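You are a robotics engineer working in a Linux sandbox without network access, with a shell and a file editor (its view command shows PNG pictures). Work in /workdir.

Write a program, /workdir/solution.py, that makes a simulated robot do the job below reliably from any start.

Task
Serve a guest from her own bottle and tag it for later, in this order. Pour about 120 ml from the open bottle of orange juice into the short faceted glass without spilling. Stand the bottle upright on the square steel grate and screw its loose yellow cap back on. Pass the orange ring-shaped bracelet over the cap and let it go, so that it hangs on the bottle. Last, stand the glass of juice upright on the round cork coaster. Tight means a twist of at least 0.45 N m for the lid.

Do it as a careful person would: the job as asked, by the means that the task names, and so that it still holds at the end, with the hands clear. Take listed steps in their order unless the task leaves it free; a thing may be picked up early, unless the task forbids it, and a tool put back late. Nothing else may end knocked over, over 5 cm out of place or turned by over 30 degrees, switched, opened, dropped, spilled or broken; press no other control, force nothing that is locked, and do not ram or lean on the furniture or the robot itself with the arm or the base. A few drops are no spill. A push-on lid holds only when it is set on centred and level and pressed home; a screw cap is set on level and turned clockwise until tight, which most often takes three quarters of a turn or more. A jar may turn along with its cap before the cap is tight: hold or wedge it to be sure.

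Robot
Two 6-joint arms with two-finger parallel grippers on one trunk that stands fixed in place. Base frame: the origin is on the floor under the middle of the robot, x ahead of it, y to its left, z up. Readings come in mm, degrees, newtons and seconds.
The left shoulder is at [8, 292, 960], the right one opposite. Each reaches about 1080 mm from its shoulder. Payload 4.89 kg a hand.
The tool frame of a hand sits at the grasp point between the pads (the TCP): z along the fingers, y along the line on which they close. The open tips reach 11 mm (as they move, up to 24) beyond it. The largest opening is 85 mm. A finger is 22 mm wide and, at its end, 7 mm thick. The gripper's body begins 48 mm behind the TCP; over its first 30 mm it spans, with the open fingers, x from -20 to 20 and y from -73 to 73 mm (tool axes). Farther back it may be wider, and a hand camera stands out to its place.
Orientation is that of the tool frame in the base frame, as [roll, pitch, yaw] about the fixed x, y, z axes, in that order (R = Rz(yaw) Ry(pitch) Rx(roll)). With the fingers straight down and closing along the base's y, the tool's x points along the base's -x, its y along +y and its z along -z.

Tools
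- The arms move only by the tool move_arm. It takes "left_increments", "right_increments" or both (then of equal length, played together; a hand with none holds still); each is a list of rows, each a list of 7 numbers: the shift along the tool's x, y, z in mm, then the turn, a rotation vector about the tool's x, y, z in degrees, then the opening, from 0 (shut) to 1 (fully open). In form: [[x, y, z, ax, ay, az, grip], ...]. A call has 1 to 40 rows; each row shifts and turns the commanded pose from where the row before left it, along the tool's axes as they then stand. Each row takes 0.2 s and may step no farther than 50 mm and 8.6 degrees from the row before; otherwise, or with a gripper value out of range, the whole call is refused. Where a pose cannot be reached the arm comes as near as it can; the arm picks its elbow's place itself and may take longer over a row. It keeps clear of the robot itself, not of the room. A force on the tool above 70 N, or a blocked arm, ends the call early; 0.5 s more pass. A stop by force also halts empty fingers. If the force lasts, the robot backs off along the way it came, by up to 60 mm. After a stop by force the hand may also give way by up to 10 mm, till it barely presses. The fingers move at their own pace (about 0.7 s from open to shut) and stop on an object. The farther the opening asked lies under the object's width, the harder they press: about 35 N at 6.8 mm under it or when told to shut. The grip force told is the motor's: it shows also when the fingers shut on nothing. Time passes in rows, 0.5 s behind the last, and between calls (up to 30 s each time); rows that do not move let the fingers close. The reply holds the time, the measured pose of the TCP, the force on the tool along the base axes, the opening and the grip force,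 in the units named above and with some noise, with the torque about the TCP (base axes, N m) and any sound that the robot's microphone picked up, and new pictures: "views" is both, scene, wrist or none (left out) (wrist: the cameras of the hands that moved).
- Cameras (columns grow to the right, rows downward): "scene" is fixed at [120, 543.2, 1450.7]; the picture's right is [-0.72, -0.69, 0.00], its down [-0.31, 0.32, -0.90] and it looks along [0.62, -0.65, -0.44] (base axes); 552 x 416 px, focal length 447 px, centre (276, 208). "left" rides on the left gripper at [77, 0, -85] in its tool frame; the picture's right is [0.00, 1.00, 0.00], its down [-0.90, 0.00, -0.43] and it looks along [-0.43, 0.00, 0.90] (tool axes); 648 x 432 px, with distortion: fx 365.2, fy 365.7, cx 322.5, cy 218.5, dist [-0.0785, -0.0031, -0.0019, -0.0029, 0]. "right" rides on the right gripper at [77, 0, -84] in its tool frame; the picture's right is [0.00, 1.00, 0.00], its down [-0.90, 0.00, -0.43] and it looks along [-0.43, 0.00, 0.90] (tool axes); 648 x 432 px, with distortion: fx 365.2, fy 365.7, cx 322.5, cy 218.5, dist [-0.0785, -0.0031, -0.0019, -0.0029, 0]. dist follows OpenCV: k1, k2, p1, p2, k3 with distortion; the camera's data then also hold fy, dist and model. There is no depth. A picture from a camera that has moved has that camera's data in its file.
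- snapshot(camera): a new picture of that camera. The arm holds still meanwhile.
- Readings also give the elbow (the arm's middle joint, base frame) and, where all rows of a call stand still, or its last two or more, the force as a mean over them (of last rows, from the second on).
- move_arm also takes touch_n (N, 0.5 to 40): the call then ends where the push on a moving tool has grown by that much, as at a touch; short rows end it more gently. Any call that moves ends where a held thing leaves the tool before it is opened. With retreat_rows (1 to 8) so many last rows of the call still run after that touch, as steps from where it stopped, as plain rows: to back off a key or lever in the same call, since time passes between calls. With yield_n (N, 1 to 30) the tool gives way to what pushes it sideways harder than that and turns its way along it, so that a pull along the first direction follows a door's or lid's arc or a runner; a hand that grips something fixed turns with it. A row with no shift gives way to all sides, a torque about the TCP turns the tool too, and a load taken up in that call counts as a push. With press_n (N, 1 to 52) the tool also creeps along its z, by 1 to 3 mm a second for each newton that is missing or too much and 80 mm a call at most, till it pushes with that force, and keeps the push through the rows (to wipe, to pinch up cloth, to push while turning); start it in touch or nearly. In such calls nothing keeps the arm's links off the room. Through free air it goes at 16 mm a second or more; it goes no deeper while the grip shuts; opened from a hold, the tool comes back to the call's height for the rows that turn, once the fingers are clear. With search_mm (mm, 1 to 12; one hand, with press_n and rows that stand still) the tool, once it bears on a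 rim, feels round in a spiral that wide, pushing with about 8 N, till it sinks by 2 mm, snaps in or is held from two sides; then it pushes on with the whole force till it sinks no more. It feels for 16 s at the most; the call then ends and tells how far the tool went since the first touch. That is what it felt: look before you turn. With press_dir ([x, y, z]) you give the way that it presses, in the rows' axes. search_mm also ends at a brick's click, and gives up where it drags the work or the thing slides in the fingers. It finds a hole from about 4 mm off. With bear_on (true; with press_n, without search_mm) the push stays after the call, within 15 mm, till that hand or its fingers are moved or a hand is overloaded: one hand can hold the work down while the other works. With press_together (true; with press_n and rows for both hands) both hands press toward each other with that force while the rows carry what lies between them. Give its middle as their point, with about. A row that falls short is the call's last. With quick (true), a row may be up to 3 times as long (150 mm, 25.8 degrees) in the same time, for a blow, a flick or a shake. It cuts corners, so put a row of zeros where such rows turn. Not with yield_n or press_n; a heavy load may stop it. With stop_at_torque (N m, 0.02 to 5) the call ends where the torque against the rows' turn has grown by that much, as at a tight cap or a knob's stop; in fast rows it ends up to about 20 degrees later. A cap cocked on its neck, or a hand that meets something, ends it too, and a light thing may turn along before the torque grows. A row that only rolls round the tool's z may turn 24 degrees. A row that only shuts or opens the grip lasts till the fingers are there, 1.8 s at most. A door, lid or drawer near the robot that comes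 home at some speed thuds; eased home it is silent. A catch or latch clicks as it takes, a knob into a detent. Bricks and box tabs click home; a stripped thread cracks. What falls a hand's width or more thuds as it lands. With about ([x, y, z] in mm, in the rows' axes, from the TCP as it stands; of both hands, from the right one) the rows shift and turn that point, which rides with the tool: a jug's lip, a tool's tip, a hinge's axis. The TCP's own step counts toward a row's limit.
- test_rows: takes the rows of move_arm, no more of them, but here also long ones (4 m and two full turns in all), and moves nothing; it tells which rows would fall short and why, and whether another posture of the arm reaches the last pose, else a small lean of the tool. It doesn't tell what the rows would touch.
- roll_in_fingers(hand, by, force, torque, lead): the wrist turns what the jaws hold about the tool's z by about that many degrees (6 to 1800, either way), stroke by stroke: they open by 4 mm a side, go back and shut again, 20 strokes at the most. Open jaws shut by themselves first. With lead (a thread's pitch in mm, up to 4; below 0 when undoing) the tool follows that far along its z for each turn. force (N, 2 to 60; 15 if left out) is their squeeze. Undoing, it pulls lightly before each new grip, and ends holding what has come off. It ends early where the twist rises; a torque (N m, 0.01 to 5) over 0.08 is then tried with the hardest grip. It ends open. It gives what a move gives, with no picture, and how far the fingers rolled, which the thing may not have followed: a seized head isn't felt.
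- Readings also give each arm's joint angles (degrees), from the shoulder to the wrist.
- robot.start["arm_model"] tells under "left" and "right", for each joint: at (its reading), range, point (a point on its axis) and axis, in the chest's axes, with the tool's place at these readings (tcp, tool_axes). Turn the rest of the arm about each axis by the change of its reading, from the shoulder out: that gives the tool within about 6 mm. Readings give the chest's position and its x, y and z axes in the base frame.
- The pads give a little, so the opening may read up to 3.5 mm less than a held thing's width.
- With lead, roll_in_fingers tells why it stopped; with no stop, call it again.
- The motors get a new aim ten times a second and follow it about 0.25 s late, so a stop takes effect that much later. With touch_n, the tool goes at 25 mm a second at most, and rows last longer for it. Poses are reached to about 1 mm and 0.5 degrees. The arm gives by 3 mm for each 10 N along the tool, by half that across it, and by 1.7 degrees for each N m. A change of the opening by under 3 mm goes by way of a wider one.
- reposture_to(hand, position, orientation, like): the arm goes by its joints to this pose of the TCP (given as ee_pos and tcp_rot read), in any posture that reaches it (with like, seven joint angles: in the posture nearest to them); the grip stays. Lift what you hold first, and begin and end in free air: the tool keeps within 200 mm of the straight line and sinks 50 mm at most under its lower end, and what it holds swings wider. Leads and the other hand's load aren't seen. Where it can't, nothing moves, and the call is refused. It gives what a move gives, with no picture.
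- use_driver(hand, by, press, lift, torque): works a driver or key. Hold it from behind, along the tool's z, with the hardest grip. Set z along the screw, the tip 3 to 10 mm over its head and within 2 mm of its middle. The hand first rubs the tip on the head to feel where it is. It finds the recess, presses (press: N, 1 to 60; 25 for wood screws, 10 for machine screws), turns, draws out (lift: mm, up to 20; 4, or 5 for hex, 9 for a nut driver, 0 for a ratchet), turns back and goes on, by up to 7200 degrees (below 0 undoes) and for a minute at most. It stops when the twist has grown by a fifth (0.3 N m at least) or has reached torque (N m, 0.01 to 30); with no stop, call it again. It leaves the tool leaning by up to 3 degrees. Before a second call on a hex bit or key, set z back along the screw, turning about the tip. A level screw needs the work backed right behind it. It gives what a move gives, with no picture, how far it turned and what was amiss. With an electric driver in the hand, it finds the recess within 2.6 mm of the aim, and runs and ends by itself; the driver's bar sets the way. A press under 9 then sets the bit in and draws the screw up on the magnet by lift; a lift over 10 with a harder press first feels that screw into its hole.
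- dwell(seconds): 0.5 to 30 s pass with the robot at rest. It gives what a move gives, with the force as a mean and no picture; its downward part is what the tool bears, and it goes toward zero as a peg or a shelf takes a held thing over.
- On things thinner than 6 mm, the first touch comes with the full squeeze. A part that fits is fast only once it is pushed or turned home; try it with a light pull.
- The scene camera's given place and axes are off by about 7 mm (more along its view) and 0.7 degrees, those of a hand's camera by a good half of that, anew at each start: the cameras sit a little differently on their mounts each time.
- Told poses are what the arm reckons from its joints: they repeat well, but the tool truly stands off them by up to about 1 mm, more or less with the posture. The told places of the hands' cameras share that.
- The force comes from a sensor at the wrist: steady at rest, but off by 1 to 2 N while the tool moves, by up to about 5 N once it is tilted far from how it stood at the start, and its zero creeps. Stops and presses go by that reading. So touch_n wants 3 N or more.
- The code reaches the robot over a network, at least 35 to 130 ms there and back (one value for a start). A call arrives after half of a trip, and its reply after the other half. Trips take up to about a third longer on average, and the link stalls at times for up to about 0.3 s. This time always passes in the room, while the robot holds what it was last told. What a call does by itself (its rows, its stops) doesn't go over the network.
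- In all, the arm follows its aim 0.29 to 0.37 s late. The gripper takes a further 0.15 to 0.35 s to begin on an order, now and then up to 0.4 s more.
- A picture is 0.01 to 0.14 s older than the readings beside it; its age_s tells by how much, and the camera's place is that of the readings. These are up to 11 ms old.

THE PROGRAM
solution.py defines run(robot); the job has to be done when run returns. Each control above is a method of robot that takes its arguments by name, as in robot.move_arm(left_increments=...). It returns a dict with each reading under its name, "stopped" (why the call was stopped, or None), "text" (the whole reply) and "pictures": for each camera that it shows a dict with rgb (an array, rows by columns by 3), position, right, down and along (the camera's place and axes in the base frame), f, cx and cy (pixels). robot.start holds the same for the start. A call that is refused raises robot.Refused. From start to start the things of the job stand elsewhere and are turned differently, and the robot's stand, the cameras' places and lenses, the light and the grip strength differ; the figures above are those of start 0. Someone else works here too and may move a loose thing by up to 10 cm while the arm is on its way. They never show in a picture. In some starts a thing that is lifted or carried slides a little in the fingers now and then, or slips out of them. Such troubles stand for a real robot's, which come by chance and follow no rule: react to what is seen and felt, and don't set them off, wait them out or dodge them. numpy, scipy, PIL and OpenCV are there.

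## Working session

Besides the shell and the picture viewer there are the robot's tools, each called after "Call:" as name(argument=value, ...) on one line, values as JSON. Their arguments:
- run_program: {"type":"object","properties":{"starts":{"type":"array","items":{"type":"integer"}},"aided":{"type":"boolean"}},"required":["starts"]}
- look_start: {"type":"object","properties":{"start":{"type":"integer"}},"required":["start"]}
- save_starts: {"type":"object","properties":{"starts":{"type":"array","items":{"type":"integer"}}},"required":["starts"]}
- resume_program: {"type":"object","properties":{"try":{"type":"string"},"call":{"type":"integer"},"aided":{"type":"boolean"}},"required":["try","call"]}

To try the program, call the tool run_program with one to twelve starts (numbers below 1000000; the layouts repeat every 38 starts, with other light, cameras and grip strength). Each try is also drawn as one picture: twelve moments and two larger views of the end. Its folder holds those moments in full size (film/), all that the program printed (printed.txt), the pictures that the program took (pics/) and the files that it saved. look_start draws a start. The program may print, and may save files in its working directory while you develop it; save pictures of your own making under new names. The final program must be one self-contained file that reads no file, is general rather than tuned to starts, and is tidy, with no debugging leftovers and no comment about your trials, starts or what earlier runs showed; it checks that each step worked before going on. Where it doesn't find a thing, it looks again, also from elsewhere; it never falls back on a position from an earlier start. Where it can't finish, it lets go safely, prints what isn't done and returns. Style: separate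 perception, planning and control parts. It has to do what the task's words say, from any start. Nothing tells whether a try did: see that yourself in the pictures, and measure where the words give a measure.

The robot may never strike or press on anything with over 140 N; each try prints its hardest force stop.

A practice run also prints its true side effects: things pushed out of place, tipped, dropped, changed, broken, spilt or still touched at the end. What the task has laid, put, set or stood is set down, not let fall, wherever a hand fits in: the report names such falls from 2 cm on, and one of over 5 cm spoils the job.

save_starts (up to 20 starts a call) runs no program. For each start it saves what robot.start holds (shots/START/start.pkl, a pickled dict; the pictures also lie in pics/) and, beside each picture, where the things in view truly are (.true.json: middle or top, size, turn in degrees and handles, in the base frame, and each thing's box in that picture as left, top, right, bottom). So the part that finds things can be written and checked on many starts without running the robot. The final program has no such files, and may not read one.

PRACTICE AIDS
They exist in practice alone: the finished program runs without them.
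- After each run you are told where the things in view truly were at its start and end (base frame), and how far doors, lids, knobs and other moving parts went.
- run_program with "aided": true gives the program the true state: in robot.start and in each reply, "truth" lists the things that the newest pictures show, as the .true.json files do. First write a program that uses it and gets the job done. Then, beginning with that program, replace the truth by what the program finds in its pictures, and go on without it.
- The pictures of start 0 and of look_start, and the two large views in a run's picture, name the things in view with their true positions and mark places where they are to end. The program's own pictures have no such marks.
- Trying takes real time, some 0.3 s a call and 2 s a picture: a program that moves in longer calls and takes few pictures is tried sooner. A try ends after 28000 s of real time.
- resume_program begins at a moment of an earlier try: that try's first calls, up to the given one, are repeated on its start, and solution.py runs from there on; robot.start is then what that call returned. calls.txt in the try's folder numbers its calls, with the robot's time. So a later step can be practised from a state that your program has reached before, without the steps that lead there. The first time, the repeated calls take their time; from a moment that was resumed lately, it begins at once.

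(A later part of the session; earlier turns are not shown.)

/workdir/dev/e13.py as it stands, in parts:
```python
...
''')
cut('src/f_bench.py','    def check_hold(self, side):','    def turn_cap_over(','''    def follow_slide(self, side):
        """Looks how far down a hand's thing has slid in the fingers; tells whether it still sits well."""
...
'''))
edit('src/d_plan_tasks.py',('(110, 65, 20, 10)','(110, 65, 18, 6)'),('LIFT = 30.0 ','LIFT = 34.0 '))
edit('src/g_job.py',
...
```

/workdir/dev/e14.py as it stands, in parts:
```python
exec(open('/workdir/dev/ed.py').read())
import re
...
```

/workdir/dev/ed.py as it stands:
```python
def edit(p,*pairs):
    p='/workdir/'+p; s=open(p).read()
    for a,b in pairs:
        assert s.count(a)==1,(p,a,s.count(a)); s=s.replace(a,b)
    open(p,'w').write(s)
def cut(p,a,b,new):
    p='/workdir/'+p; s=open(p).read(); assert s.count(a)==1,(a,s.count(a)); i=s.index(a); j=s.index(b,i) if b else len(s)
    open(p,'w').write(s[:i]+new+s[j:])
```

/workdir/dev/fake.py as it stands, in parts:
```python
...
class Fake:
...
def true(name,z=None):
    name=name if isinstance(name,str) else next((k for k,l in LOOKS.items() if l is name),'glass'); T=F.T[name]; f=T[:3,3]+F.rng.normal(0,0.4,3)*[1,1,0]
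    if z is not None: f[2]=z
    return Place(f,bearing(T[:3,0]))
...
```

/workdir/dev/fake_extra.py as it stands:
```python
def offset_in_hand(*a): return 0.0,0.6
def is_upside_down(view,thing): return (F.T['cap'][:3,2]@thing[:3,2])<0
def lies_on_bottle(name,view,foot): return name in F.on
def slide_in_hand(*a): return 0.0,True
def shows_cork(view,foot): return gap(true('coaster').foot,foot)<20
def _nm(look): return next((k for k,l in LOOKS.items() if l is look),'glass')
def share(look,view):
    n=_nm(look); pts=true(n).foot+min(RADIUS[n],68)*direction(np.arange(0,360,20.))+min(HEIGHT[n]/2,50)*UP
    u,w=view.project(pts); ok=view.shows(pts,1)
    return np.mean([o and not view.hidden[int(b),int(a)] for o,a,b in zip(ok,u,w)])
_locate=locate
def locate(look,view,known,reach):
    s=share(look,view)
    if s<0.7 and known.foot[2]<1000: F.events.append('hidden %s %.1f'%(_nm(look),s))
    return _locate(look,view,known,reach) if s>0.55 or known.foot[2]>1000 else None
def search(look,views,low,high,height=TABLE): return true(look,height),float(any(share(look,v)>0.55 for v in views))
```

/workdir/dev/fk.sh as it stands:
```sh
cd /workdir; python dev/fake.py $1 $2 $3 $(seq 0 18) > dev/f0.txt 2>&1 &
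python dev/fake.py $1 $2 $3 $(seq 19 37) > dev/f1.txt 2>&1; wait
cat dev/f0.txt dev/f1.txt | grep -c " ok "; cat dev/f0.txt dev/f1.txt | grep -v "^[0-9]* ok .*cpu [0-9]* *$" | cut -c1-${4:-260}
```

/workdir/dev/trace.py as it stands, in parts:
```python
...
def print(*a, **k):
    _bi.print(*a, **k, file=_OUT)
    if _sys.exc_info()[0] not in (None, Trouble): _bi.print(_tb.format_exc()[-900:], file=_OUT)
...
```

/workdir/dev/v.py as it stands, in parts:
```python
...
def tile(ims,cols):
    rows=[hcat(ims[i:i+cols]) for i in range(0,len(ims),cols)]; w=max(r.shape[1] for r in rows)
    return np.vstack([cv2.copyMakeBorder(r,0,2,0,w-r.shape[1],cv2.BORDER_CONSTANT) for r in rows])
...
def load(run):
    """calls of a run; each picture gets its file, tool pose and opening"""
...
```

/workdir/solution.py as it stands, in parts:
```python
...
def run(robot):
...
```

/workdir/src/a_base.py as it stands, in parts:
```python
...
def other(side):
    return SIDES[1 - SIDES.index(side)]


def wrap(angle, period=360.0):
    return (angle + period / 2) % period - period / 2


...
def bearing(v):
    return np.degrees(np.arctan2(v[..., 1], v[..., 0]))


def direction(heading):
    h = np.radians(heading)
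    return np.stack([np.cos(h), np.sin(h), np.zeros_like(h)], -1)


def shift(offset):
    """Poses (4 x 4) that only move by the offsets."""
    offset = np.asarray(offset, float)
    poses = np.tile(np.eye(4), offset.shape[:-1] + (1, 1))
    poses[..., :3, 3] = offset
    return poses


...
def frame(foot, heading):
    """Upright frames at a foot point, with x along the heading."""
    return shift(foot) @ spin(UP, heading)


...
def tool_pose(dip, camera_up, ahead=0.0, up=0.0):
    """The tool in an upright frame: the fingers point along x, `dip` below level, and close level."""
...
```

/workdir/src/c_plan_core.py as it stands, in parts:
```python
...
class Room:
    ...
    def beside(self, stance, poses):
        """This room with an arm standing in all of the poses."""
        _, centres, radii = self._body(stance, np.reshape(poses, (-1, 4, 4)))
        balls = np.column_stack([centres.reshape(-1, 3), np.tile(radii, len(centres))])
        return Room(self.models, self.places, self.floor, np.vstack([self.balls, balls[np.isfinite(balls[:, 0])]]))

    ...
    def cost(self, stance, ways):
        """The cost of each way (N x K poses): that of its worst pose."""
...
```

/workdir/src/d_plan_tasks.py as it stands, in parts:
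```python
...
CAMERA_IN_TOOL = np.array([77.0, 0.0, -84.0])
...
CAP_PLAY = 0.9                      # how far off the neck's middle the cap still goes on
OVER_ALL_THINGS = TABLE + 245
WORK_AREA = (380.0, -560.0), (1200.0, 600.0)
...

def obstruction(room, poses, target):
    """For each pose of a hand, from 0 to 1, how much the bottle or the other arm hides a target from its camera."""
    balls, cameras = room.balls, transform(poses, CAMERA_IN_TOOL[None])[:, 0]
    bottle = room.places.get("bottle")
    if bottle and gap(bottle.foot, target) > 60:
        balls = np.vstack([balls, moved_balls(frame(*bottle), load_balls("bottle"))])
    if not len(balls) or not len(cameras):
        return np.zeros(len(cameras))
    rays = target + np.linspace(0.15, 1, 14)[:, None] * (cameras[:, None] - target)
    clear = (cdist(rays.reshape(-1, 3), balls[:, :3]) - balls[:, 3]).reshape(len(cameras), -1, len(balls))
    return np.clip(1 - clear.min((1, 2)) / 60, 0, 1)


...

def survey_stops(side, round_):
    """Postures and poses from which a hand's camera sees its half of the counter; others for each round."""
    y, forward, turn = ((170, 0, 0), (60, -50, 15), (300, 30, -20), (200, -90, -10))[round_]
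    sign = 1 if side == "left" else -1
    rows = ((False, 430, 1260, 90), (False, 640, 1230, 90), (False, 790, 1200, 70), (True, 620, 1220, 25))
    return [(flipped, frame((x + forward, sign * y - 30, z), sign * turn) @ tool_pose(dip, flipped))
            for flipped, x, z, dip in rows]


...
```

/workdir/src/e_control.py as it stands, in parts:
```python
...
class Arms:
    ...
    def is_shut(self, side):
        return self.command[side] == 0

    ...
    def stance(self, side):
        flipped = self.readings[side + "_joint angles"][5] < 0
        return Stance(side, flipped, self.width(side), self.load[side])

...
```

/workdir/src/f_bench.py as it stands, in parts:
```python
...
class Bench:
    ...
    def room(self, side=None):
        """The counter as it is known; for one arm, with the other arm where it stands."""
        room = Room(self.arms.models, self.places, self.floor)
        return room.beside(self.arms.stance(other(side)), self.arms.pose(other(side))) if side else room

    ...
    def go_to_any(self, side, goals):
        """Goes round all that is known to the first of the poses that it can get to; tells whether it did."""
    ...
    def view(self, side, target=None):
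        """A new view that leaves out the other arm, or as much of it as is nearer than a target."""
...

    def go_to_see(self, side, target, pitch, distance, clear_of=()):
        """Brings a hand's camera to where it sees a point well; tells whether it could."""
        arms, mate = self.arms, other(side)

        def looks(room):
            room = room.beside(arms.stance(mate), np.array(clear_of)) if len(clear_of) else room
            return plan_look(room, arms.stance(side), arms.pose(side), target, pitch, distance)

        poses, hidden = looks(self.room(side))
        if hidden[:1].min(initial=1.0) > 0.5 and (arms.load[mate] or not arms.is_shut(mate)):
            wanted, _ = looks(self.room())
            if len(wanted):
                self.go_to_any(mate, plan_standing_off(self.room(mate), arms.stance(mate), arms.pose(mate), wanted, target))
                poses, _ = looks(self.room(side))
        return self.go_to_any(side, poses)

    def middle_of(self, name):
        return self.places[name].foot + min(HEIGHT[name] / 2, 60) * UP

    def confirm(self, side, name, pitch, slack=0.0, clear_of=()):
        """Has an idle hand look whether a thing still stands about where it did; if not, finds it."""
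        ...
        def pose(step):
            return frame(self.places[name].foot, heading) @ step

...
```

```bash
cd /workdir; sed -n 1,14p dev/fake.py | cut -c1-200; cat > dev/t57.py <<'E'
import sys
ks=[int(a) for a in sys.argv[1:]]
__name__='x'; exec(open('/workdir/dev/fake.py').read())
np.set_printoptions(precision=2,suppress=True,linewidth=200)
_pl=plan_look
def plan_look(room,stance,now,target,pitch,distance):
    p,h=_pl(room,stance,now,target,pitch,distance); print(' look',stance.side,stance.flipped,target,'balls',len(room.balls),h); return p,h
_so=plan_standing_off
def plan_standing_off(*a):
    r=_so(*a); print(' stand off',len(r),r[:1,:3,3],a[2][:3,3]); return r
_l2=locate
def locate(look,view,known,reach):
    if share(look,view)<0.7 and known.foot[2]<1000: print(' HIDDEN',_nm(look),share(look,view),view.eye)
    return _l2(look,view,known,reach)
_s2=search
def search(look,views,*a):
    r=_s2(look,views,*a)
    if not r[1]: print(' search',_nm(look),[round(share(look,v),1) for v in views],true(look).foot)
    return r
for k in ks:
    F=Fake(k,1,0,0); print('==',k,{n:T[:2,3].round() for n,T in F.T.items()}); run(F)
E
python dev/t57.py 9 13 17 32 | cut -c1-250
```

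```text
"""Kinematic stand-in for the robot, with perception replaced by the truth: checks planning and the job's logic."""
import sys,glob,pickle,json,time,traceback
for f in sorted(glob.glob('/workdir/src/*.py')): exec(compile(open(f).read(),f,'exec'))
np.set_printoptions(precision=1,suppress=True,linewidth=200)
import warnings; warnings.simplefilter('ignore')
LAY=pickle.load(open('/workdir/dev/layouts.pkl','rb'))
class Refused(Exception): pass
class Fake:
    Refused=Refused
    def __init__(s,k,seed=0,push=0,drop=0):
        s.start=pickle.load(open(f'/workdir/shots/{k}/start.pkl','rb')); s.r={a:b for a,b in s.start.items() if a!='pictures'}
        s.M={a:ArmModel(s.start,a) for a in SIDES}; s.rng=np.random.default_rng(seed*100+k)
        s.T={n:frame(np.array(p[0]),p[1]) for n,p in LAY[k].items()}; s.pose={}; s.flip={a:False for a in SIDES}; s.w={a:85. for a in SIDES}
        for a in SIDES:
== 9 {'bottle': array([1059., -187.]), 'glass': array([866.,  39.]), 'grate': array([671.,  77.]), 'ring': array([ 770., -142.]), 'coaster': array([879., 306.]), 'cap': array([718., -54.])}
 look left True [866.41  38.79 945.  ] balls 192 [0. 0. 0. 0. 0. 0. 0. 0.]
 look left True [671.03  76.74 907.  ] balls 576 [0.77 0.85 0.89 0.75 0.84 0.89 0.73 0.86]
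 look left True [671.03  76.74 907.  ] balls 480 [0.77 0.85 0.89 0.75 0.84 0.89 0.73 0.86]
 stand off 0 [] [ 908.44  -80.22 1029.  ]
 look left True [671.03  76.74 907.  ] balls 576 [0.77 0.85 0.89 0.75 0.84 0.89 0.73 0.86]
 look right False [879.16 306.56 903.  ] balls 384 [1. 1. 1. 1. 1. 1. 1. 1.]
 look right False [879.16 306.56 903.  ] balls 320 [1.   0.92 0.95 1.   1.   0.86 0.99 1.  ]
 stand off 6 [[ 753.49  233.56 1030.  ]] [863.49  43.04 975.  ]
 look right False [879.16 306.56 903.  ] balls 384 [1.   0.95 1.   0.86 1.   0.92 1.   1.  ]
 HIDDEN coaster 0.3333333333333333 [ 673.91  100.65 1195.14]
 look right False [879.16 306.56 903.  ] balls 64 [0.   0.   0.42 0.   0.36 0.34 0.83 0.84]
 look right False [879.16 306.56 903.  ] balls 64 [0. 0. 0. 0. 0. 0. 0. 0.]
== 13 {'bottle': array([ 833., -221.]), 'glass': array([939., 354.]), 'grate': array([623., 195.]), 'ring': array([ 594., -278.]), 'coaster': array([723., 347.]), 'cap': array([600.,  19.])}
 look right True [939.09 354.05 945.  ] balls 192 []
 look right True [939.09 354.05 945.  ] balls 96 [0. 0. 0. 0. 0. 0. 0. 0.]
 stand off 15 [[ 833.24 -101.38 1030.  ]] [ 833.24 -221.38 1029.  ]
 look right True [939.09 354.05 945.  ] balls 192 []
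 look right True [939.09 354.05 945.  ] balls 96 []
 look right True [939.09 354.05 945.  ] balls 0 [0. 0. 0. 0. 0. 0. 0. 0.]
 stand off 19 [[ 833.24   18.62 1030.  ]] [ 833.24 -101.38 1030.  ]
 look right True [939.09 354.05 945.  ] balls 96 [0.5]
 look right True [623.37 194.19 907.  ] balls 576 [0.85 0.77 0.89 0.75 0.84 0.77 0.73 0.87]
 look right True [623.37 194.19 907.  ] balls 480 [0.85 0.77 0.89 0.75 0.84 0.77 0.73 0.87]
 stand off 13 [[ 980.23  522.68 1030.  ]] [ 876.31  462.68 1029.  ]
 look right True [623.37 194.19 907.  ] balls 576 [0.85 0.77 0.89 0.75 0.84 0.77 0.73 0.87]
 look right True [722.4  346.23 903.  ] balls 384 [1. 1. 1. 1. 1. 1. 1. 1.]
 look right True [722.4  346.23 903.  ] balls 320 [1.   1.   1.   1.   1.   1.   0.99 1.  ]
 stand off 7 [[ 993.68  457.8  1030.  ]] [933.68 353.87 975.  ]
 look right True [722.4  346.23 903.  ] balls 384 [1.   1.   1.   1.   1.   1.   0.99 1.  ]
 HIDDEN coaster 0.1111111111111111 [ 604.19  141.67 1241.76]
 look right True [722.4  346.23 903.  ] balls 64 [0.19 0.3  0.29 0.19 0.19 0.59 0.3  0.55]
 look right True [722.4  346.23 903.  ] balls 64 [0.21 0.19 0.11 0.19 0.26 0.29 0.13 0.  ]
== 17 {'bottle': array([988., 199.]), 'glass': array([862., 229.]), 'grate': array([634.,  -7.]), 'ring': array([ 767., -144.]), 'coaster': array([639., 149.]), 'cap': array([742.,  36.])}
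 look right True [880.  -0. 945.] balls 192 [0. 0. 0. 0. 0. 0. 0. 0.]
 look right True [634.2  -7.4 907. ] balls 576 [0.78 0.87 0.77 0.75 0.89 0.73 0.89 0.86]
 look right True [634.2  -7.4 907. ] balls 480 [0.78 0.87 0.77 0.75 0.89 0.73 0.89 0.86]
 stand off 18 [[ 961.7   184.22 1030.  ]] [ 857.78  124.22 1029.  ]
 look right True [634.2  -7.4 907. ] balls 576 [0.78 0.87 0.77 0.75 0.89 0.73 0.89 0.86]
 look right False [639.29 148.84 903.  ] balls 384 [0.81 0.77 0.89 0.8  1.   1.   1.   0.89]
 look right False [639.29 148.84 903.  ] balls 320 [0.83 0.84 0.89 0.89 0.77 0.8  0.81 0.89]
 stand off 10 [[ 875.44  122.55 1030.  ]] [875.44   2.55 975.  ]
 look right False [639.29 148.84 903.  ] balls 384 [0.83 0.84 0.89 0.89 0.77 0.8  0.81 0.89]
 HIDDEN coaster 0.0 [ 638.49  -39.4  1173.68]
 look right False [639.29 148.84 903.  ] balls 64 [0. 0. 0. 0. 0. 0. 0. 0.]
 look right False [639.29 148.84 903.  ] balls 64 [0. 0. 0. 0. 0. 0. 0. 0.]
== 32 {'bottle': array([987., -93.]), 'glass': array([917., 133.]), 'grate': array([ 647., -107.]), 'ring': array([ 936., -305.]), 'coaster': array([746., 237.]), 'cap': array([ 710., -178.])}
 search cap [np.float64(0.3), np.float64(0.4), np.float64(0.0), np.float64(0.1), np.float64(0.5), np.float64(0.5), np.float64(0.0), np.float64(0.5)] [ 709.92 -178.18  900.  ]
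 search cap [np.float64(0.2), np.float64(0.4), np.float64(0.0), np.float64(0.1), np.float64(0.5), np.float64(0.5), np.float64(0.0), np.float64(0.5), np.float64(0.1), np.float64(0.4), np.float64(0.0), np.float64(0.0), np.float64(0.4), np.float64(0.4),
 search cap [np.float64(0.3), np.float64(0.4), np.float64(0.0), np.float64(0.1), np.float64(0.5), np.float64(0.5), np.float64(0.0), np.float64(0.5), np.float64(0.1), np.float64(0.4), np.float64(0.0), np.float64(0.0), np.float64(0.4), np.float64(0.4),
 search cap [np.float64(0.3), np.float64(0.4), np.float64(0.0), np.float64(0.1), np.float64(0.5), np.float64(0.5), np.float64(0.0), np.float64(0.5), np.float64(0.1), np.float64(0.4), np.float64(0.0), np.float64(0.0), np.float64(0.4), np.float64(0.4),
Setback: the cap is nowhere to be seen.
 search cap [np.float64(0.3), np.float64(0.4), np.float64(0.0), np.float64(0.1), np.float64(0.5), np.float64(0.5), np.float64(0.0), np.float64(0.5)] [ 710.88 -177.53  900.  ]
 search cap [np.float64(0.2), np.float64(0.4), np.float64(0.0), np.float64(0.2), np.float64(0.5), np.float64(0.5), np.float64(0.0), np.float64(0.5), np.float64(0.1), np.float64(0.5), np.float64(0.0), np.float64(0.0), np.float64(0.4), np.float64(0.4),
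 search cap [np.float64(0.3), np.float64(0.4), np.float64(0.0), np.float64(0.1), np.float64(0.5), np.float64(0.5), np.float64(0.0), np.float64(0.5), np.float64(0.1), np.float64(0.5), np.float64(0.0), np.float64(0.0), np.float64(0.4), np.float64(0.4),
 search cap [np.float64(0.3), np.float64(0.4), np.float64(0.0), np.float64(0.1), np.float64(0.5), np.float64(0.5), np.float64(0.0), np.float64(0.5), np.float64(0.1), np.float64(0.5), np.float64(0.0), np.float64(0.0), np.float64(0.4), np.float64(0.4),
Setback: the cap is nowhere to be seen.
 search cap [np.float64(0.3), np.float64(0.4), np.float64(0.0), np.float64(0.1), np.float64(0.5), np.float64(0.5), np.float64(0.0), np.float64(0.5)] [ 709.6 -177.8  900. ]
 search cap [np.float64(0.3), np.float64(0.4), np.float64(0.0), np.float64(0.1), np.float64(0.5), np.float64(0.5), np.float64(0.0), np.float64(0.5), np.float64(0.1), np.float64(0.4), np.float64(0.0), np.float64(0.0), np.float64(0.4), np.float64(0.5),
 search cap [np.float64(0.2), np.float64(0.4), np.float64(0.0), np.float64(0.1), np.float64(0.5), np.float64(0.5), np.float64(0.0), np.float64(0.5), np.float64(0.1), np.float64(0.4), np.float64(0.0), np.float64(0.0), np.float64(0.4), np.float64(0.4),
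 search cap [np.float64(0.3), np.float64(0.4), np.float64(0.0), np.float64(0.1), np.float64(0.5), np.float64(0.5), np.float64(0.0), np.float64(0.5), np.float64(0.1), np.float64(0.4), np.float64(0.0), np.float64(0.0), np.float64(0.4), np.float64(0.4),
Setback: the cap is nowhere to be seen.
 search cap [np.float64(0.3), np.float64(0.4), np.float64(0.0), np.float64(0.0), np.float64(0.5), np.float64(0.5), np.float64(0.0), np.float64(0.5)] [ 710.83 -177.99  900.  ]
 search cap [np.float64(0.3), np.float64(0.4), np.float64(0.0), np.float64(0.1), np.float64(0.5), np.float64(0.5), np.float64(0.0), np.float64(0.5), np.float64(0.1), np.float64(0.4), np.float64(0.0), np.float64(0.0), np.float64(0.4), np.float64(0.4),
 search cap [np.float64(0.3), np.float64(0.4), np.float64(0.0), np.float64(0.1), np.float64(0.5), np.float64(0.5), np.float64(0.0), np.float64(0.5), np.float64(0.1), np.float64(0.4), np.float64(0.0), np.float64(0.0), np.float64(0.4), np.float64(0.4),
 search cap [np.float64(0.2), np.float64(0.4), np.float64(0.0), np.float64(0.1), np.float64(0.5), np.float64(0.5), np.float64(0.0), np.float64(0.5), np.float64(0.1), np.float64(0.4), np.float64(0.0), np.float64(0.0), np.float64(0.4), np.float64(0.4),
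Setback: the cap is nowhere to be seen.
 search cap [np.float64(0.3), np.float64(0.4), np.float64(0.0), np.float64(0.1), np.float64(0.5), np.float64(0.5), np.float64(0.0), np.float64(0.5)] [ 710.53 -177.4   900.  ]
 search cap [np.float64(0.3), np.float64(0.4), np.float64(0.0), np.float64(0.1), np.float64(0.5), np.float64(0.5), np.float64(0.0), np.float64(0.5), np.float64(0.1), np.float64(0.4), np.float64(0.0), np.float64(0.0), np.float64(0.4), np.float64(0.4),
 search cap [np.float64(0.3), np.float64(0.4), np.float64(0.0), np.float64(0.1), np.float64(0.5), np.float64(0.5), np.float64(0.0), np.float64(0.5), np.float64(0.1), np.float64(0.4), np.float64(0.0), np.float64(0.0), np.float64(0.4), np.float64(0.4),
 search cap [np.float64(0.3), np.float64(0.4), np.float64(0.0), np.float64(0.1), np.float64(0.5), np.float64(0.5), np.float64(0.0), np.float64(0.5), np.float64(0.1), np.float64(0.4), np.float64(0.0), np.float64(0.0), np.float64(0.4), np.float64(0.4),
Setback: the cap is nowhere to be seen.
 search cap [np.float64(0.3), np.float64(0.4), np.float64(0.0), np.float64(0.1), np.float64(0.5), np.float64(0.5), np.float64(0.0), np.float64(0.5)] [ 708.9  -178.57  900.  ]
 search cap [np.float64(0.3), np.float64(0.4), np.float64(0.0), np.float64(0.1), np.float64(0.4), np.float64(0.5), np.float64(0.0), np.float64(0.5), np.float64(0.1), np.float64(0.4), np.float64(0.0), np.float64(0.0), np.float64(0.4), np.float64(0.4),
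 search cap [np.float64(0.3), np.float64(0.4), np.float64(0.0), np.float64(0.1), np.float64(0.5), np.float64(0.5), np.float64(0.0), np.float64(0.5), np.float64(0.1), np.float64(0.4), np.float64(0.0), np.float64(0.0), np.float64(0.4), np.float64(0.5),
 search cap [np.float64(0.3), np.float64(0.4), np.float64(0.0), np.float64(0.1), np.float64(0.5), np.float64(0.5), np.float64(0.0), np.float64(0.5), np.float64(0.1), np.float64(0.4), np.float64(0.0), np.float64(0.0), np.float64(0.4), np.float64(0.4),
Setback: the cap is nowhere to be seen.
 search cap [np.float64(0.3), np.float64(0.4), np.float64(0.0), np.float64(0.1), np.float64(0.5), np.float64(0.5), np.float64(0.0), np.float64(0.5)] [ 710.82 -177.99  900.  ]
 search cap [np.float64(0.3), np.float64(0.4), np.float64(0.0), np.float64(0.1), np.float64(0.5), np.float64(0.5), np.float64(0.0), np.float64(0.5), np.float64(0.1), np.float64(0.4), np.float64(0.0), np.float64(0.0), np.float64(0.4), np.float64(0.4),
 search cap [np.float64(0.3), np.float64(0.4), np.float64(0.0), np.float64(0.1), np.float64(0.5), np.float64(0.5), np.float64(0.0), np.float64(0.5), np.float64(0.1), np.float64(0.4), np.float64(0.0), np.float64(0.0), np.float64(0.4), np.float64(0.5),
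 search cap [np.float64(0.3), np.float64(0.4), np.float64(0.0), np.float64(0.1), np.float64(0.5), np.float64(0.5), np.float64(0.0), np.float64(0.5), np.float64(0.1), np.float64(0.4), np.float64(0.0), np.float64(0.0), np.float64(0.4), np.float64(0.4),
Setback: the cap is nowhere to be seen.
 search cap [np.float64(0.3), np.float64(0.4), np.float64(0.0), np.float64(0.1), np.float64(0.5), np.float64(0.5), np.float64(0.0), np.float64(0.5)] [ 710.   -178.28  900.  ]
 search cap [np.float64(0.3), np.float64(0.4), np.float64(0.0), np.float64(0.1), np.float64(0.5), np.float64(0.5), np.float64(0.0), np.float64(0.5), np.float64(0.1), np.float64(0.4), np.float64(0.0), np.float64(0.0), np.float64(0.4), np.float64(0.4),
 search cap [np.float64(0.3), np.float64(0.4), np.float64(0.0), np.float64(0.1), np.float64(0.5), np.float64(0.5), np.float64(0.0), np.float64(0.5), np.float64(0.1), np.float64(0.4), np.float64(0.0), np.float64(0.0), np.float64(0.4), np.float64(0.4),
 search cap [np.float64(0.3), np.float64(0.4), np.float64(0.0), np.float64(0.1), np.float64(0.5), np.float64(0.5), np.float64(0.0), np.float64(0.5), np.float64(0.1), np.float64(0.4), np.float64(0.0), np.float64(0.0), np.float64(0.4), np.float64(0.4),
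Setback: the cap is nowhere to be seen.
 search cap [np.float64(0.3), np.float64(0.4), np.float64(0.0), np.float64(0.1), np.float64(0.5), np.float64(0.5), np.float64(0.0), np.float64(0.5)] [ 709.85 -177.61  900.  ]
 search cap [np.float64(0.3), np.float64(0.4), np.float64(0.0), np.float64(0.1), np.float64(0.5), np.float64(0.5), np.float64(0.0), np.float64(0.5), np.float64(0.1), np.float64(0.5), np.float64(0.0), np.float64(0.0), np.float64(0.4), np.float64(0.5),
 search cap [np.float64(0.3), np.float64(0.4), np.float64(0.0), np.float64(0.1), np.float64(0.5), np.float64(0.5), np.float64(0.0), np.float64(0.5), np.float64(0.1), np.float64(0.5), np.float64(0.0), np.float64(0.0), np.float64(0.4), np.float64(0.5),
 search cap [np.float64(0.3), np.float64(0.4), np.float64(0.0), np.float64(0.1), np.float64(0.5), np.float64(0.5), np.float64(0.0), np.float64(0.5), np.float64(0.1), np.float64(0.4), np.float64(0.0), np.float64(0.0), np.float64(0.4), np.float64(0.4),
Setback: the cap is nowhere to be seen.
 search cap [np.float64(0.3), np.float64(0.4), np.float64(0.0), np.float64(0.1), np.float64(0.5), np.float64(0.5), np.float64(0.0), np.float64(0.5)] [ 709.63 -177.48  900.  ]
 search cap [np.float64(0.3), np.float64(0.4), np.float64(0.0), np.float64(0.1), np.float64(0.5), np.float64(0.5), np.float64(0.0), np.float64(0.5), np.float64(0.1), np.float64(0.4), np.float64(0.0), np.float64(0.0), np.float64(0.4), np.float64(0.4),
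 search cap [np.float64(0.3), np.float64(0.4), np.float64(0.0), np.float64(0.1), np.float64(0.5), np.float64(0.5), np.float64(0.0), np.float64(0.5), np.float64(0.1), np.float64(0.4), np.float64(0.0), np.float64(0.0), np.float64(0.4), np.float64(0.4),
 search cap [np.float64(0.3), np.float64(0.4), np.float64(0.0), np.float64(0.1), np.float64(0.5), np.float64(0.5), np.float64(0.0), np.float64(0.5), np.float64(0.1), np.float64(0.4), np.float64(0.0), np.float64(0.0), np.float64(0.4), np.float64(0.4),
Setback: the cap is nowhere to be seen.
 search cap [np.float64(0.3), np.float64(0.4), np.float64(0.0), np.float64(0.2), np.float64(0.5), np.float64(0.5), np.float64(0.0), np.float64(0.5)] [ 709.49 -178.69  900.  ]
 search cap [np.float64(0.3), np.float64(0.4), np.float64(0.0), np.float64(0.2), np.float64(0.5), np.float64(0.5), np.float64(0.0), np.float64(0.5), np.float64(0.1), np.float64(0.4), np.float64(0.0), np.float64(0.0), np.float64(0.4), np.float64(0.4),
 search cap [np.float64(0.3), np.float64(0.4), np.float64(0.0), np.float64(0.1), np.float64(0.5), np.float64(0.5), np.float64(0.0), np.float64(0.5), np.float64(0.1), np.float64(0.4), np.float64(0.0), np.float64(0.0), np.float64(0.4), np.float64(0.4),
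 search cap [np.float64(0.2), np.float64(0.4), np.float64(0.0), np.float64(0.1), np.float64(0.5), np.float64(0.5), np.float64(0.0), np.float64(0.5), np.float64(0.2), np.float64(0.4), np.float64(0.0), np.float64(0.0), np.float64(0.4), np.float64(0.4),
Setback: the cap is nowhere to be seen.
Not done: find the things.
Not done: pour the juice.
Not done: stand the bottle on the grate.
Not done: set the cap on.
Not done: screw the cap tight.
Not done: hang the bracelet on the bottle.
Not done: stand the glass on the coaster.
```

```bash
cd /workdir; cat > dev/e15.py <<'E'
exec(open('/workdir/dev/ed.py').read())
cut('src/d_plan_tasks.py','def plan_look(','def obstruction(','''def plan_look(room, later, stance, now, target, pitch, distance):
    """Tool poses, best first, from which the hand's camera sees a point about as asked, and how hidden it is.

    They also suit the room as it will be later, when the other arm has moved on.
    """
    headings, poses, extra = np.arange(-180.0, 180.0, 15.0), [], []
    for steeper, farther in itertools.product((0, -10, 10, -20), (1.0, 1.25, 0.85, 1.55)):
        tool = tool_pose(pitch + steeper + (-21 if stance.flipped else 21), stance.flipped)
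        sight = tool_pose(pitch + steeper, True)[:3, 2]
        tool[:3, 3] = -distance * farther * sight - tool[:3, :3] @ CAMERA_IN_TOOL
        poses.append(frame(target, headings) @ tool)
        extra += [abs(steeper) / 12 + abs(math.log(farther)) * 5] * len(headings)
    poses = np.concatenate(poses)
    costs = later.cost(stance, poses[:, None]) + extra + np.linalg.norm(poses[:, :3, 3] - now[:3, 3], axis=1) / 600
    costs += np.abs(wrap(np.tile(headings, 16) - bearing(target - room.models[stance.side].base))) / 90
    poses, costs = poses[np.isfinite(costs)], costs[np.isfinite(costs)]
    hidden = obstruction(room, poses, target)
    best = np.argsort(costs + 10 * hidden + 4 * obstruction(later, poses, target))[:8]
    return poses[best], hidden[best]


''')
cut('src/d_plan_tasks.py','def plan_standing_off(','def survey_stops(','''def plan_standing_off(room, stance, now, watcher, looks, target):
    """Poses, best first, that take an arm out of the way of one of the watcher's looks at a target."""
    steps = np.vstack([reach * direction(np.arange(0.0, 360.0, 30.0)) for reach in (120.0, 220.0, 320.0)])
    poses = shift(steps + max(0.0, TABLE + 130 - now[2, 3]) * UP) @ now
    costs = room.cost(stance, poses[:, None]) + np.linalg.norm(steps, axis=1) / 200
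    for i in np.flatnonzero(np.isfinite(costs)):
        then = room.beside(stance, poses[i])
        hidden = obstruction(then, looks, target)
        costs[i] += np.where(hidden < HALF_HIDDEN, then.cost(watcher, looks[:, None]) + 10 * hidden, np.inf).min()
    return poses[np.argsort(costs)[:np.isfinite(costs).sum()]]


''')
edit('src/d_plan_tasks.py',('OVER_ALL_THINGS = ','HALF_HIDDEN = 0.5\nOVER_ALL_THINGS = '))
cut('src/f_bench.py','    def go_to_see(','    def middle_of(','''    def go_to_see(self, side, target, pitch, distance, clear_of=()):
        """Brings a hand's camera to where it sees a point well; tells whether it could.

        The other hand makes way if it hides the point; `clear_of` are poses that it is going to.
        """
        arms, mate = self.arms, other(side)

        def looks(room):
            later = room.beside(arms.stance(mate), np.array(clear_of)) if len(clear_of) else room
            return plan_look(room, later, arms.stance(side), arms.pose(side), target, pitch, distance)

        poses, hidden = looks(self.room(side))
        if not np.any(hidden[:1] < HALF_HIDDEN) and (arms.load[mate] or not arms.is_shut(mate)):
            if len(wanted := looks(self.room())[0]):
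                self.go_to_any(mate, plan_standing_off(self.room(mate), arms.stance(mate), arms.pose(mate),
                                                       arms.stance(side), wanted, target))
                poses, _ = looks(self.room(side))
        return self.go_to_any(side, poses)

''')
edit('dev/t57.py',("def plan_look(room,stance,now,target,pitch,distance):\n    p,h=_pl(room,stance,","def plan_look(room,later,stance,now,target,pitch,distance):\n    p,h=_pl(room,later,stance,"))
E
python dev/e15.py; python dev/t57.py 9 13 17 | cut -c1-150; ls shots/32/pics; python -c "
import pickle;L=pickle.load(open('/workdir/dev/layouts.pkl','rb'));print(L[32])"
```

```text
== 9 {'bottle': array([1059., -187.]), 'glass': array([866.,  39.]), 'grate': array([671.,  77.]), 'ring': array([ 770., -142.]), 'coaster': array([87
 look left True [866.41  38.79 945.  ] balls 96 [0. 0. 0. 0. 0. 0. 0. 0.]
 look left True [671.03  76.74 907.  ] balls 96 [0. 0. 0. 0. 0. 0. 0. 0.]
 look right False [879.16 306.56 903.  ] balls 64 [0.92 1.   1.   1.   1.   1.   1.   1.  ]
 look right False [879.16 306.56 903.  ] balls 0 [0. 0. 0. 0. 0. 0. 0. 0.]
 stand off 0 [] [863.49  43.04 975.  ]
 look right False [879.16 306.56 903.  ] balls 64 [0.92 1.   1.   1.   1.   1.   1.   1.  ]
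 HIDDEN coaster 0.5555555555555556 [ 699.19   -6.08 1265.14]
== 13 {'bottle': array([ 833., -221.]), 'glass': array([939., 354.]), 'grate': array([623., 195.]), 'ring': array([ 594., -278.]), 'coaster': array([7
 look right True [939.09 354.05 945.  ] balls 96 []
 look right True [939.09 354.05 945.  ] balls 0 [0. 0. 0. 0. 0. 0. 0. 0.]
 stand off 0 [] [ 833.24 -221.38 1029.  ]
 look right True [939.09 354.05 945.  ] balls 96 []
 look right True [939.09 354.05 945.  ] balls 96 []
 look right True [939.09 354.05 945.  ] balls 0 [0. 0. 0. 0. 0. 0. 0. 0.]
 stand off 0 [] [ 833.24 -221.38 1029.  ]
 look right True [939.09 354.05 945.  ] balls 96 []
 look right True [939.09 354.05 945.  ] balls 96 [0. 0. 0.]
 look right True [939.09 354.05 945.  ] balls 96 [0.   0.   0.   0.   0.   0.   0.1  0.25]
 look right True [623.37 194.19 907.  ] balls 96 [0. 0. 0. 0. 0. 0. 0. 0.]
 look right True [722.4  346.23 903.  ] balls 64 [0.   0.   0.25 0.28 0.27 0.29 0.46 0.64]
== 17 {'bottle': array([988., 199.]), 'glass': array([862., 229.]), 'grate': array([634.,  -7.]), 'ring': array([ 767., -144.]), 'coaster': array([639
 look right True [880.  -0. 945.] balls 96 [0. 0. 0. 0. 0. 0. 0. 0.]
 look right True [634.2  -7.4 907. ] balls 96 [0. 0. 0. 0. 0. 0. 0. 0.]
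 look right False [639.29 148.84 903.  ] balls 64 [0.   0.   0.   0.   0.   0.   0.08 0.  ]
000_left.json
000_left.png
000_left.true.json
000_right.json
000_right.png
000_right.true.json
000_scene.json
000_scene.png
000_scene.true.json
{'bottle': ([987.0, -93.0, 900.0], -75.0), 'glass': ([917.0, 133.0, 900.0], -46.0), 'grate': ([647.0, -107.0, 900.0], 5.0), 'ring': ([936.0, -305.0, 900.0], 98.0), 'coaster': ([746.0, 237.0, 900.0], 8.0), 'cap': ([710.0, -178.0, 900.0], 0.0)}
```

```bash
cd /workdir; cat > dev/e16.py <<'E'
exec(open('/workdir/dev/ed.py').read())
edit('src/d_plan_tasks.py',('poses, target))[:8]\n','poses, target))\n'),
('''def plan_standing_off(room, stance, now, watcher, looks, target):
    """Poses, best first, that take an arm out of the way of one of the watcher's looks at a target."""
    steps = np.vstack([reach * direction(np.arange(0.0, 360.0, 30.0)) for reach in (120.0, 220.0, 320.0)])
    poses = shift(steps + max(0.0, TABLE + 130 - now[2, 3]) * UP) @ now
    costs = room.cost(stance, poses[:, None]) + np.linalg.norm(steps, axis=1) / 200
''','''def plan_standing_off(room, stance, stops, watcher, looks, target):
    """Poses near the stops on an arm's way, best first, that leave the watcher one of its looks at a target."""
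    steps = np.vstack([reach * direction(np.arange(0.0, 360.0, 30.0)) for reach in (130.0, 260.0)])
    poses = np.concatenate([shift(steps + max(0.0, TABLE + 130 - stop[2, 3]) * UP) @ stop for stop in stops])
    detour = sum(np.linalg.norm(poses[:, :3, 3] - stop[:3, 3], axis=1) for stop in stops)
    costs = room.cost(stance, poses[:, None]) + detour / 200
'''))
edit('src/f_bench.py',('''            if len(wanted := looks(self.room())[0]):
                self.go_to_any(mate, plan_standing_off(self.room(mate), arms.stance(mate), arms.pose(mate),
                                                       arms.stance(side), wanted, target))
                poses, _ = looks(self.room(side))
        return self.go_to_any(side, poses)
''','''            if len(wanted := looks(self.room())[0][:30]):
                stops = [arms.pose(mate), *clear_of[:1]]
                self.go_to_any(mate, plan_standing_off(self.room(mate), arms.stance(mate), stops,
                                                       arms.stance(side), wanted, target)[:6])
                poses, _ = looks(self.room(side))
        return self.go_to_any(side, poses[:6])
'''))
edit('dev/t57.py',("len(room.balls),h)","len(room.balls),h[:4])"),("a[2][:3,3]","a[2][0][:3,3]"))
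import pickle
L=pickle.load(open('/workdir/dev/layouts.pkl','rb')); L[32]['cap']=([760.,-220.,900.],0.); pickle.dump(L,open('/workdir/dev/layouts.pkl','wb'))
E
python dev/e16.py; python dev/t57.py 9 13 | cut -c1-150; bash dev/fk.sh 1 0 0
```

```text
== 9 {'bottle': array([1059., -187.]), 'glass': array([866.,  39.]), 'grate': array([671.,  77.]), 'ring': array([ 770., -142.]), 'coaster': array([87
 look left True [866.41  38.79 945.  ] balls 96 [0. 0. 0. 0.]
 look left True [671.03  76.74 907.  ] balls 96 [0. 0. 0. 0.]
 look right False [879.16 306.56 903.  ] balls 64 [0.92 1.   1.   1.  ]
 look right False [879.16 306.56 903.  ] balls 0 [0. 0. 0. 0.]
 stand off 0 [] [863.49  43.04 975.  ]
 look right False [879.16 306.56 903.  ] balls 64 [0.92 1.   1.   1.  ]
 HIDDEN coaster 0.5555555555555556 [ 699.19   -6.08 1265.14]
== 13 {'bottle': array([ 833., -221.]), 'glass': array([939., 354.]), 'grate': array([623., 195.]), 'ring': array([ 594., -278.]), 'coaster': array([7
 look right True [939.09 354.05 945.  ] balls 96 []
 look right True [939.09 354.05 945.  ] balls 0 [0. 0. 0. 0.]
 stand off 0 [] [ 833.24 -221.38 1029.  ]
 look right True [939.09 354.05 945.  ] balls 96 []
 look right True [939.09 354.05 945.  ] balls 96 []
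 look right True [939.09 354.05 945.  ] balls 0 [0. 0. 0. 0.]
 stand off 0 [] [ 833.24 -221.38 1029.  ]
 look right True [939.09 354.05 945.  ] balls 96 []
 look right True [939.09 354.05 945.  ] balls 96 [0. 0. 0.]
 look right True [939.09 354.05 945.  ] balls 96 [0. 0. 0. 0.]
 look right True [623.37 194.19 907.  ] balls 96 [0. 0. 0. 0.]
 look right True [722.4  346.23 903.  ] balls 64 [0.   0.   0.25 0.28]
38
6 ok ml 121 t 323 calls 126 cpu 9 ['hidden glass 0.6'] 
9 ok ml 121 t 319 calls 130 cpu 7 ['hidden coaster 0.6'] 
11 ok ml 121 t 418 calls 164 cpu 11 ['hidden glass 0.2'] ['Setback: the glass is nowhere to be seen.']
20 ok ml 121 t 314 calls 125 cpu 7 ['hidden coaster 0.0'] 
22 ok ml 121 t 318 calls 125 cpu 7 ['hidden glass 0.0'] 
27 ok ml 121 t 323 calls 132 cpu 7 ['hidden coaster 0.0'] 
30 ok ml 121 t 329 calls 131 cpu 7 ['hidden coaster 0.6'] 
33 ok ml 121 t 319 calls 130 cpu 7 ['hidden coaster 0.6'] 
```

```bash
cd /workdir; cat >> dev/t57.py <<'E'
E
python - <<'E'
exec(open('/workdir/dev/ed.py').read())
edit('dev/t57.py',("    r=_so(*a); print(","""    room, stance, stops, watcher, looks, target=a
    steps = np.vstack([reach * direction(np.arange(0.0, 360.0, 30.0)) for reach in (130.0, 260.0)])
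    poses = np.concatenate([shift(steps + max(0.0, TABLE + 130 - stop[2, 3]) * UP) @ stop for stop in stops])
    c=room.cost(stance,poses[:,None]); f=np.isfinite(c); print('  finite',f.sum(),'hid',np.array([obstruction(room.beside(stance,p),looks,target).min() for p in poses[f]])[:12],'cost',np.array([room.beside(stance,p).cost(watcher,looks[:,None]).min() for p in poses[f]])[:12])
    r=_so(*a); print("""))
E
python dev/t57.py 9 13 20 22 11 | cut -c1-210 | grep -v "^ search" | head -60
```

```text
== 9 {'bottle': array([1059., -187.]), 'glass': array([866.,  39.]), 'grate': array([671.,  77.]), 'ring': array([ 770., -142.]), 'coaster': array([879., 306.]), 'cap': array([718., -54.])}
 look left True [866.41  38.79 945.  ] balls 96 [0. 0. 0. 0.]
 look left True [671.03  76.74 907.  ] balls 96 [0. 0. 0. 0.]
 look right False [879.16 306.56 903.  ] balls 64 [0.92 1.   1.   1.  ]
 look right False [879.16 306.56 903.  ] balls 0 [0. 0. 0. 0.]
  finite 17 hid [0.   0.47 0.81 0.   0.   0.   0.   0.   0.   0.   0.   0.75] cost [inf inf inf inf inf inf inf inf inf inf inf inf]
 stand off 0 [] [863.49  43.04 975.  ]
 look right False [879.16 306.56 903.  ] balls 64 [0.92 1.   1.   1.  ]
 HIDDEN coaster 0.5555555555555556 [ 699.19   -6.08 1265.14]
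== 13 {'bottle': array([ 833., -221.]), 'glass': array([939., 354.]), 'grate': array([623., 195.]), 'ring': array([ 594., -278.]), 'coaster': array([723., 347.]), 'cap': array([600.,  19.])}
 look right True [939.09 354.05 945.  ] balls 96 []
 look right True [939.09 354.05 945.  ] balls 0 [0. 0. 0. 0.]
  finite 23 hid [0.   0.   0.   0.   0.   0.   0.17 0.   0.   0.   0.   0.  ] cost [inf inf inf inf inf inf inf inf inf inf inf inf]
 stand off 0 [] [ 833.24 -221.38 1029.  ]
 look right True [939.09 354.05 945.  ] balls 96 []
 look right True [939.09 354.05 945.  ] balls 96 []
 look right True [939.09 354.05 945.  ] balls 0 [0. 0. 0. 0.]
  finite 12 hid [0.   0.   0.   0.   0.   0.   0.11 0.   0.   0.   0.   0.  ] cost [inf inf inf inf inf inf inf inf inf inf inf inf]
 stand off 0 [] [ 833.24 -221.38 1029.  ]
 look right True [939.09 354.05 945.  ] balls 96 []
 look right True [939.09 354.05 945.  ] balls 96 [0. 0. 0.]
 look right True [939.09 354.05 945.  ] balls 96 [0. 0. 0. 0.]
 look right True [623.37 194.19 907.  ] balls 96 [0. 0. 0. 0.]
 look right True [722.4  346.23 903.  ] balls 64 [0.   0.   0.25 0.28]
== 20 {'bottle': array([ 762., -181.]), 'glass': array([1031.,  -36.]), 'grate': array([587.,  54.]), 'ring': array([1038., -245.]), 'coaster': array([987., 212.]), 'cap': array([750., -94.])}
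 look right True [1031.59  -36.21  945.  ] balls 96 [0. 0. 0. 0.]
 look right True [587.06  53.77 907.  ] balls 96 [0. 0. 0. 0.]
 look right False [987.51 212.03 903.  ] balls 64 [1. 1. 1. 1.]
 look right False [987.51 212.03 903.  ] balls 0 [0. 0. 0. 0.]
  finite 23 hid [0.   0.4  0.83 0.86 0.65 0.89 0.   0.21 0.02 0.   0.   0.  ] cost [inf inf inf inf inf inf inf inf inf inf inf inf]
 stand off 0 [] [1023.14  -27.68  974.  ]
 look right False [987.51 212.03 903.  ] balls 64 [1. 1. 1. 1.]
 HIDDEN coaster 0.0 [ 674.81   30.9  1265.08]
 look right False [987.51 212.03 903.  ] balls 64 [1. 1. 1. 1.]
 look right False [987.51 212.03 903.  ] balls 0 [0. 0. 0. 0.]
  finite 7 hid [0.08 0.64 0.83 1.   0.   0.29 0.  ] cost [inf inf inf inf inf inf inf]
 stand off 0 [] [1023.14  -27.68  974.  ]
 look right False [987.51 212.03 903.  ] balls 64 [1. 1. 1. 1.]
 look right False [987.51 212.03 903.  ] balls 64 [0.51 0.45 0.51 0.44]
 look right False [987.51 212.03 903.  ] balls 0 [0. 0. 0. 0.]
  finite 4 hid [0. 0. 0. 0.] cost [inf inf inf inf]
 stand off 0 [] [1023.14  -27.68  974.  ]
 look right False [987.51 212.03 903.  ] balls 64 [0.51 0.45 0.51 0.44]
== 22 {'bottle': array([993., -31.]), 'glass': array([1051., -154.]), 'grate': array([ 565., -260.]), 'ring': array([ 838., -430.]), 'coaster': array([556., 134.]), 'cap': array([ 700., -225.])}
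 look left True [1050.82 -154.36  945.  ] balls 96 [0.8  0.85 1.   1.  ]
 look left True [1050.82 -154.36  945.  ] balls 0 [0. 0. 0. 0.]
  finite 24 hid [0.  0.1 0.  0.  0.  0.  0.  0.  0.  0.  0.  0. ] cost [inf inf inf inf inf inf inf inf inf inf inf inf]
 stand off 0 [] [ 992.6   -30.62 1029.  ]
 look left True [1050.82 -154.36  945.  ] balls 96 [0.8  0.85 1.   1.  ]
 HIDDEN glass 0.0 [ 872.37  155.36 1151.18]
 look left True [1050.82 -154.36  945.  ] balls 96 [1.   0.96 0.91 0.91]
 look left True [1050.82 -154.36  945.  ] balls 0 [0. 0. 0. 0.]
  finite 7 hid [0.35 0.33 0.28 0.   0.   0.   0.  ] cost [0.53 0.53 0.53 0.53 0.53 0.53 0.53]
 stand off 5 [[ 862.6  -255.79 1030.  ]] [ 992.6   -30.62 1029.  ]
 look left True [1050.82 -154.36  945.  ] balls 96 [0. 0. 0. 0.]
 look left True [1050.82 -154.36  945.  ] balls 96 [0. 0. 0. 0.]
 look left True [ 565.11 -259.91  907.  ] balls 96 [0. 0. 0. 0.]
 look left True [556.   134.52 903.  ] balls 64 [0. 0. 0. 0.]
== 11 {'bottle': array([900.,  12.]), 'glass': array([913., 275.]), 'grate': array([480., 131.]), 'ring': array([ 442., -233.]), 'coaster': array([511., 272.]), 'cap': array([600.,  16.])}
 look right True [913.52 275.52 945.  ] balls 96 [1.   1.   0.86 0.98]
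```

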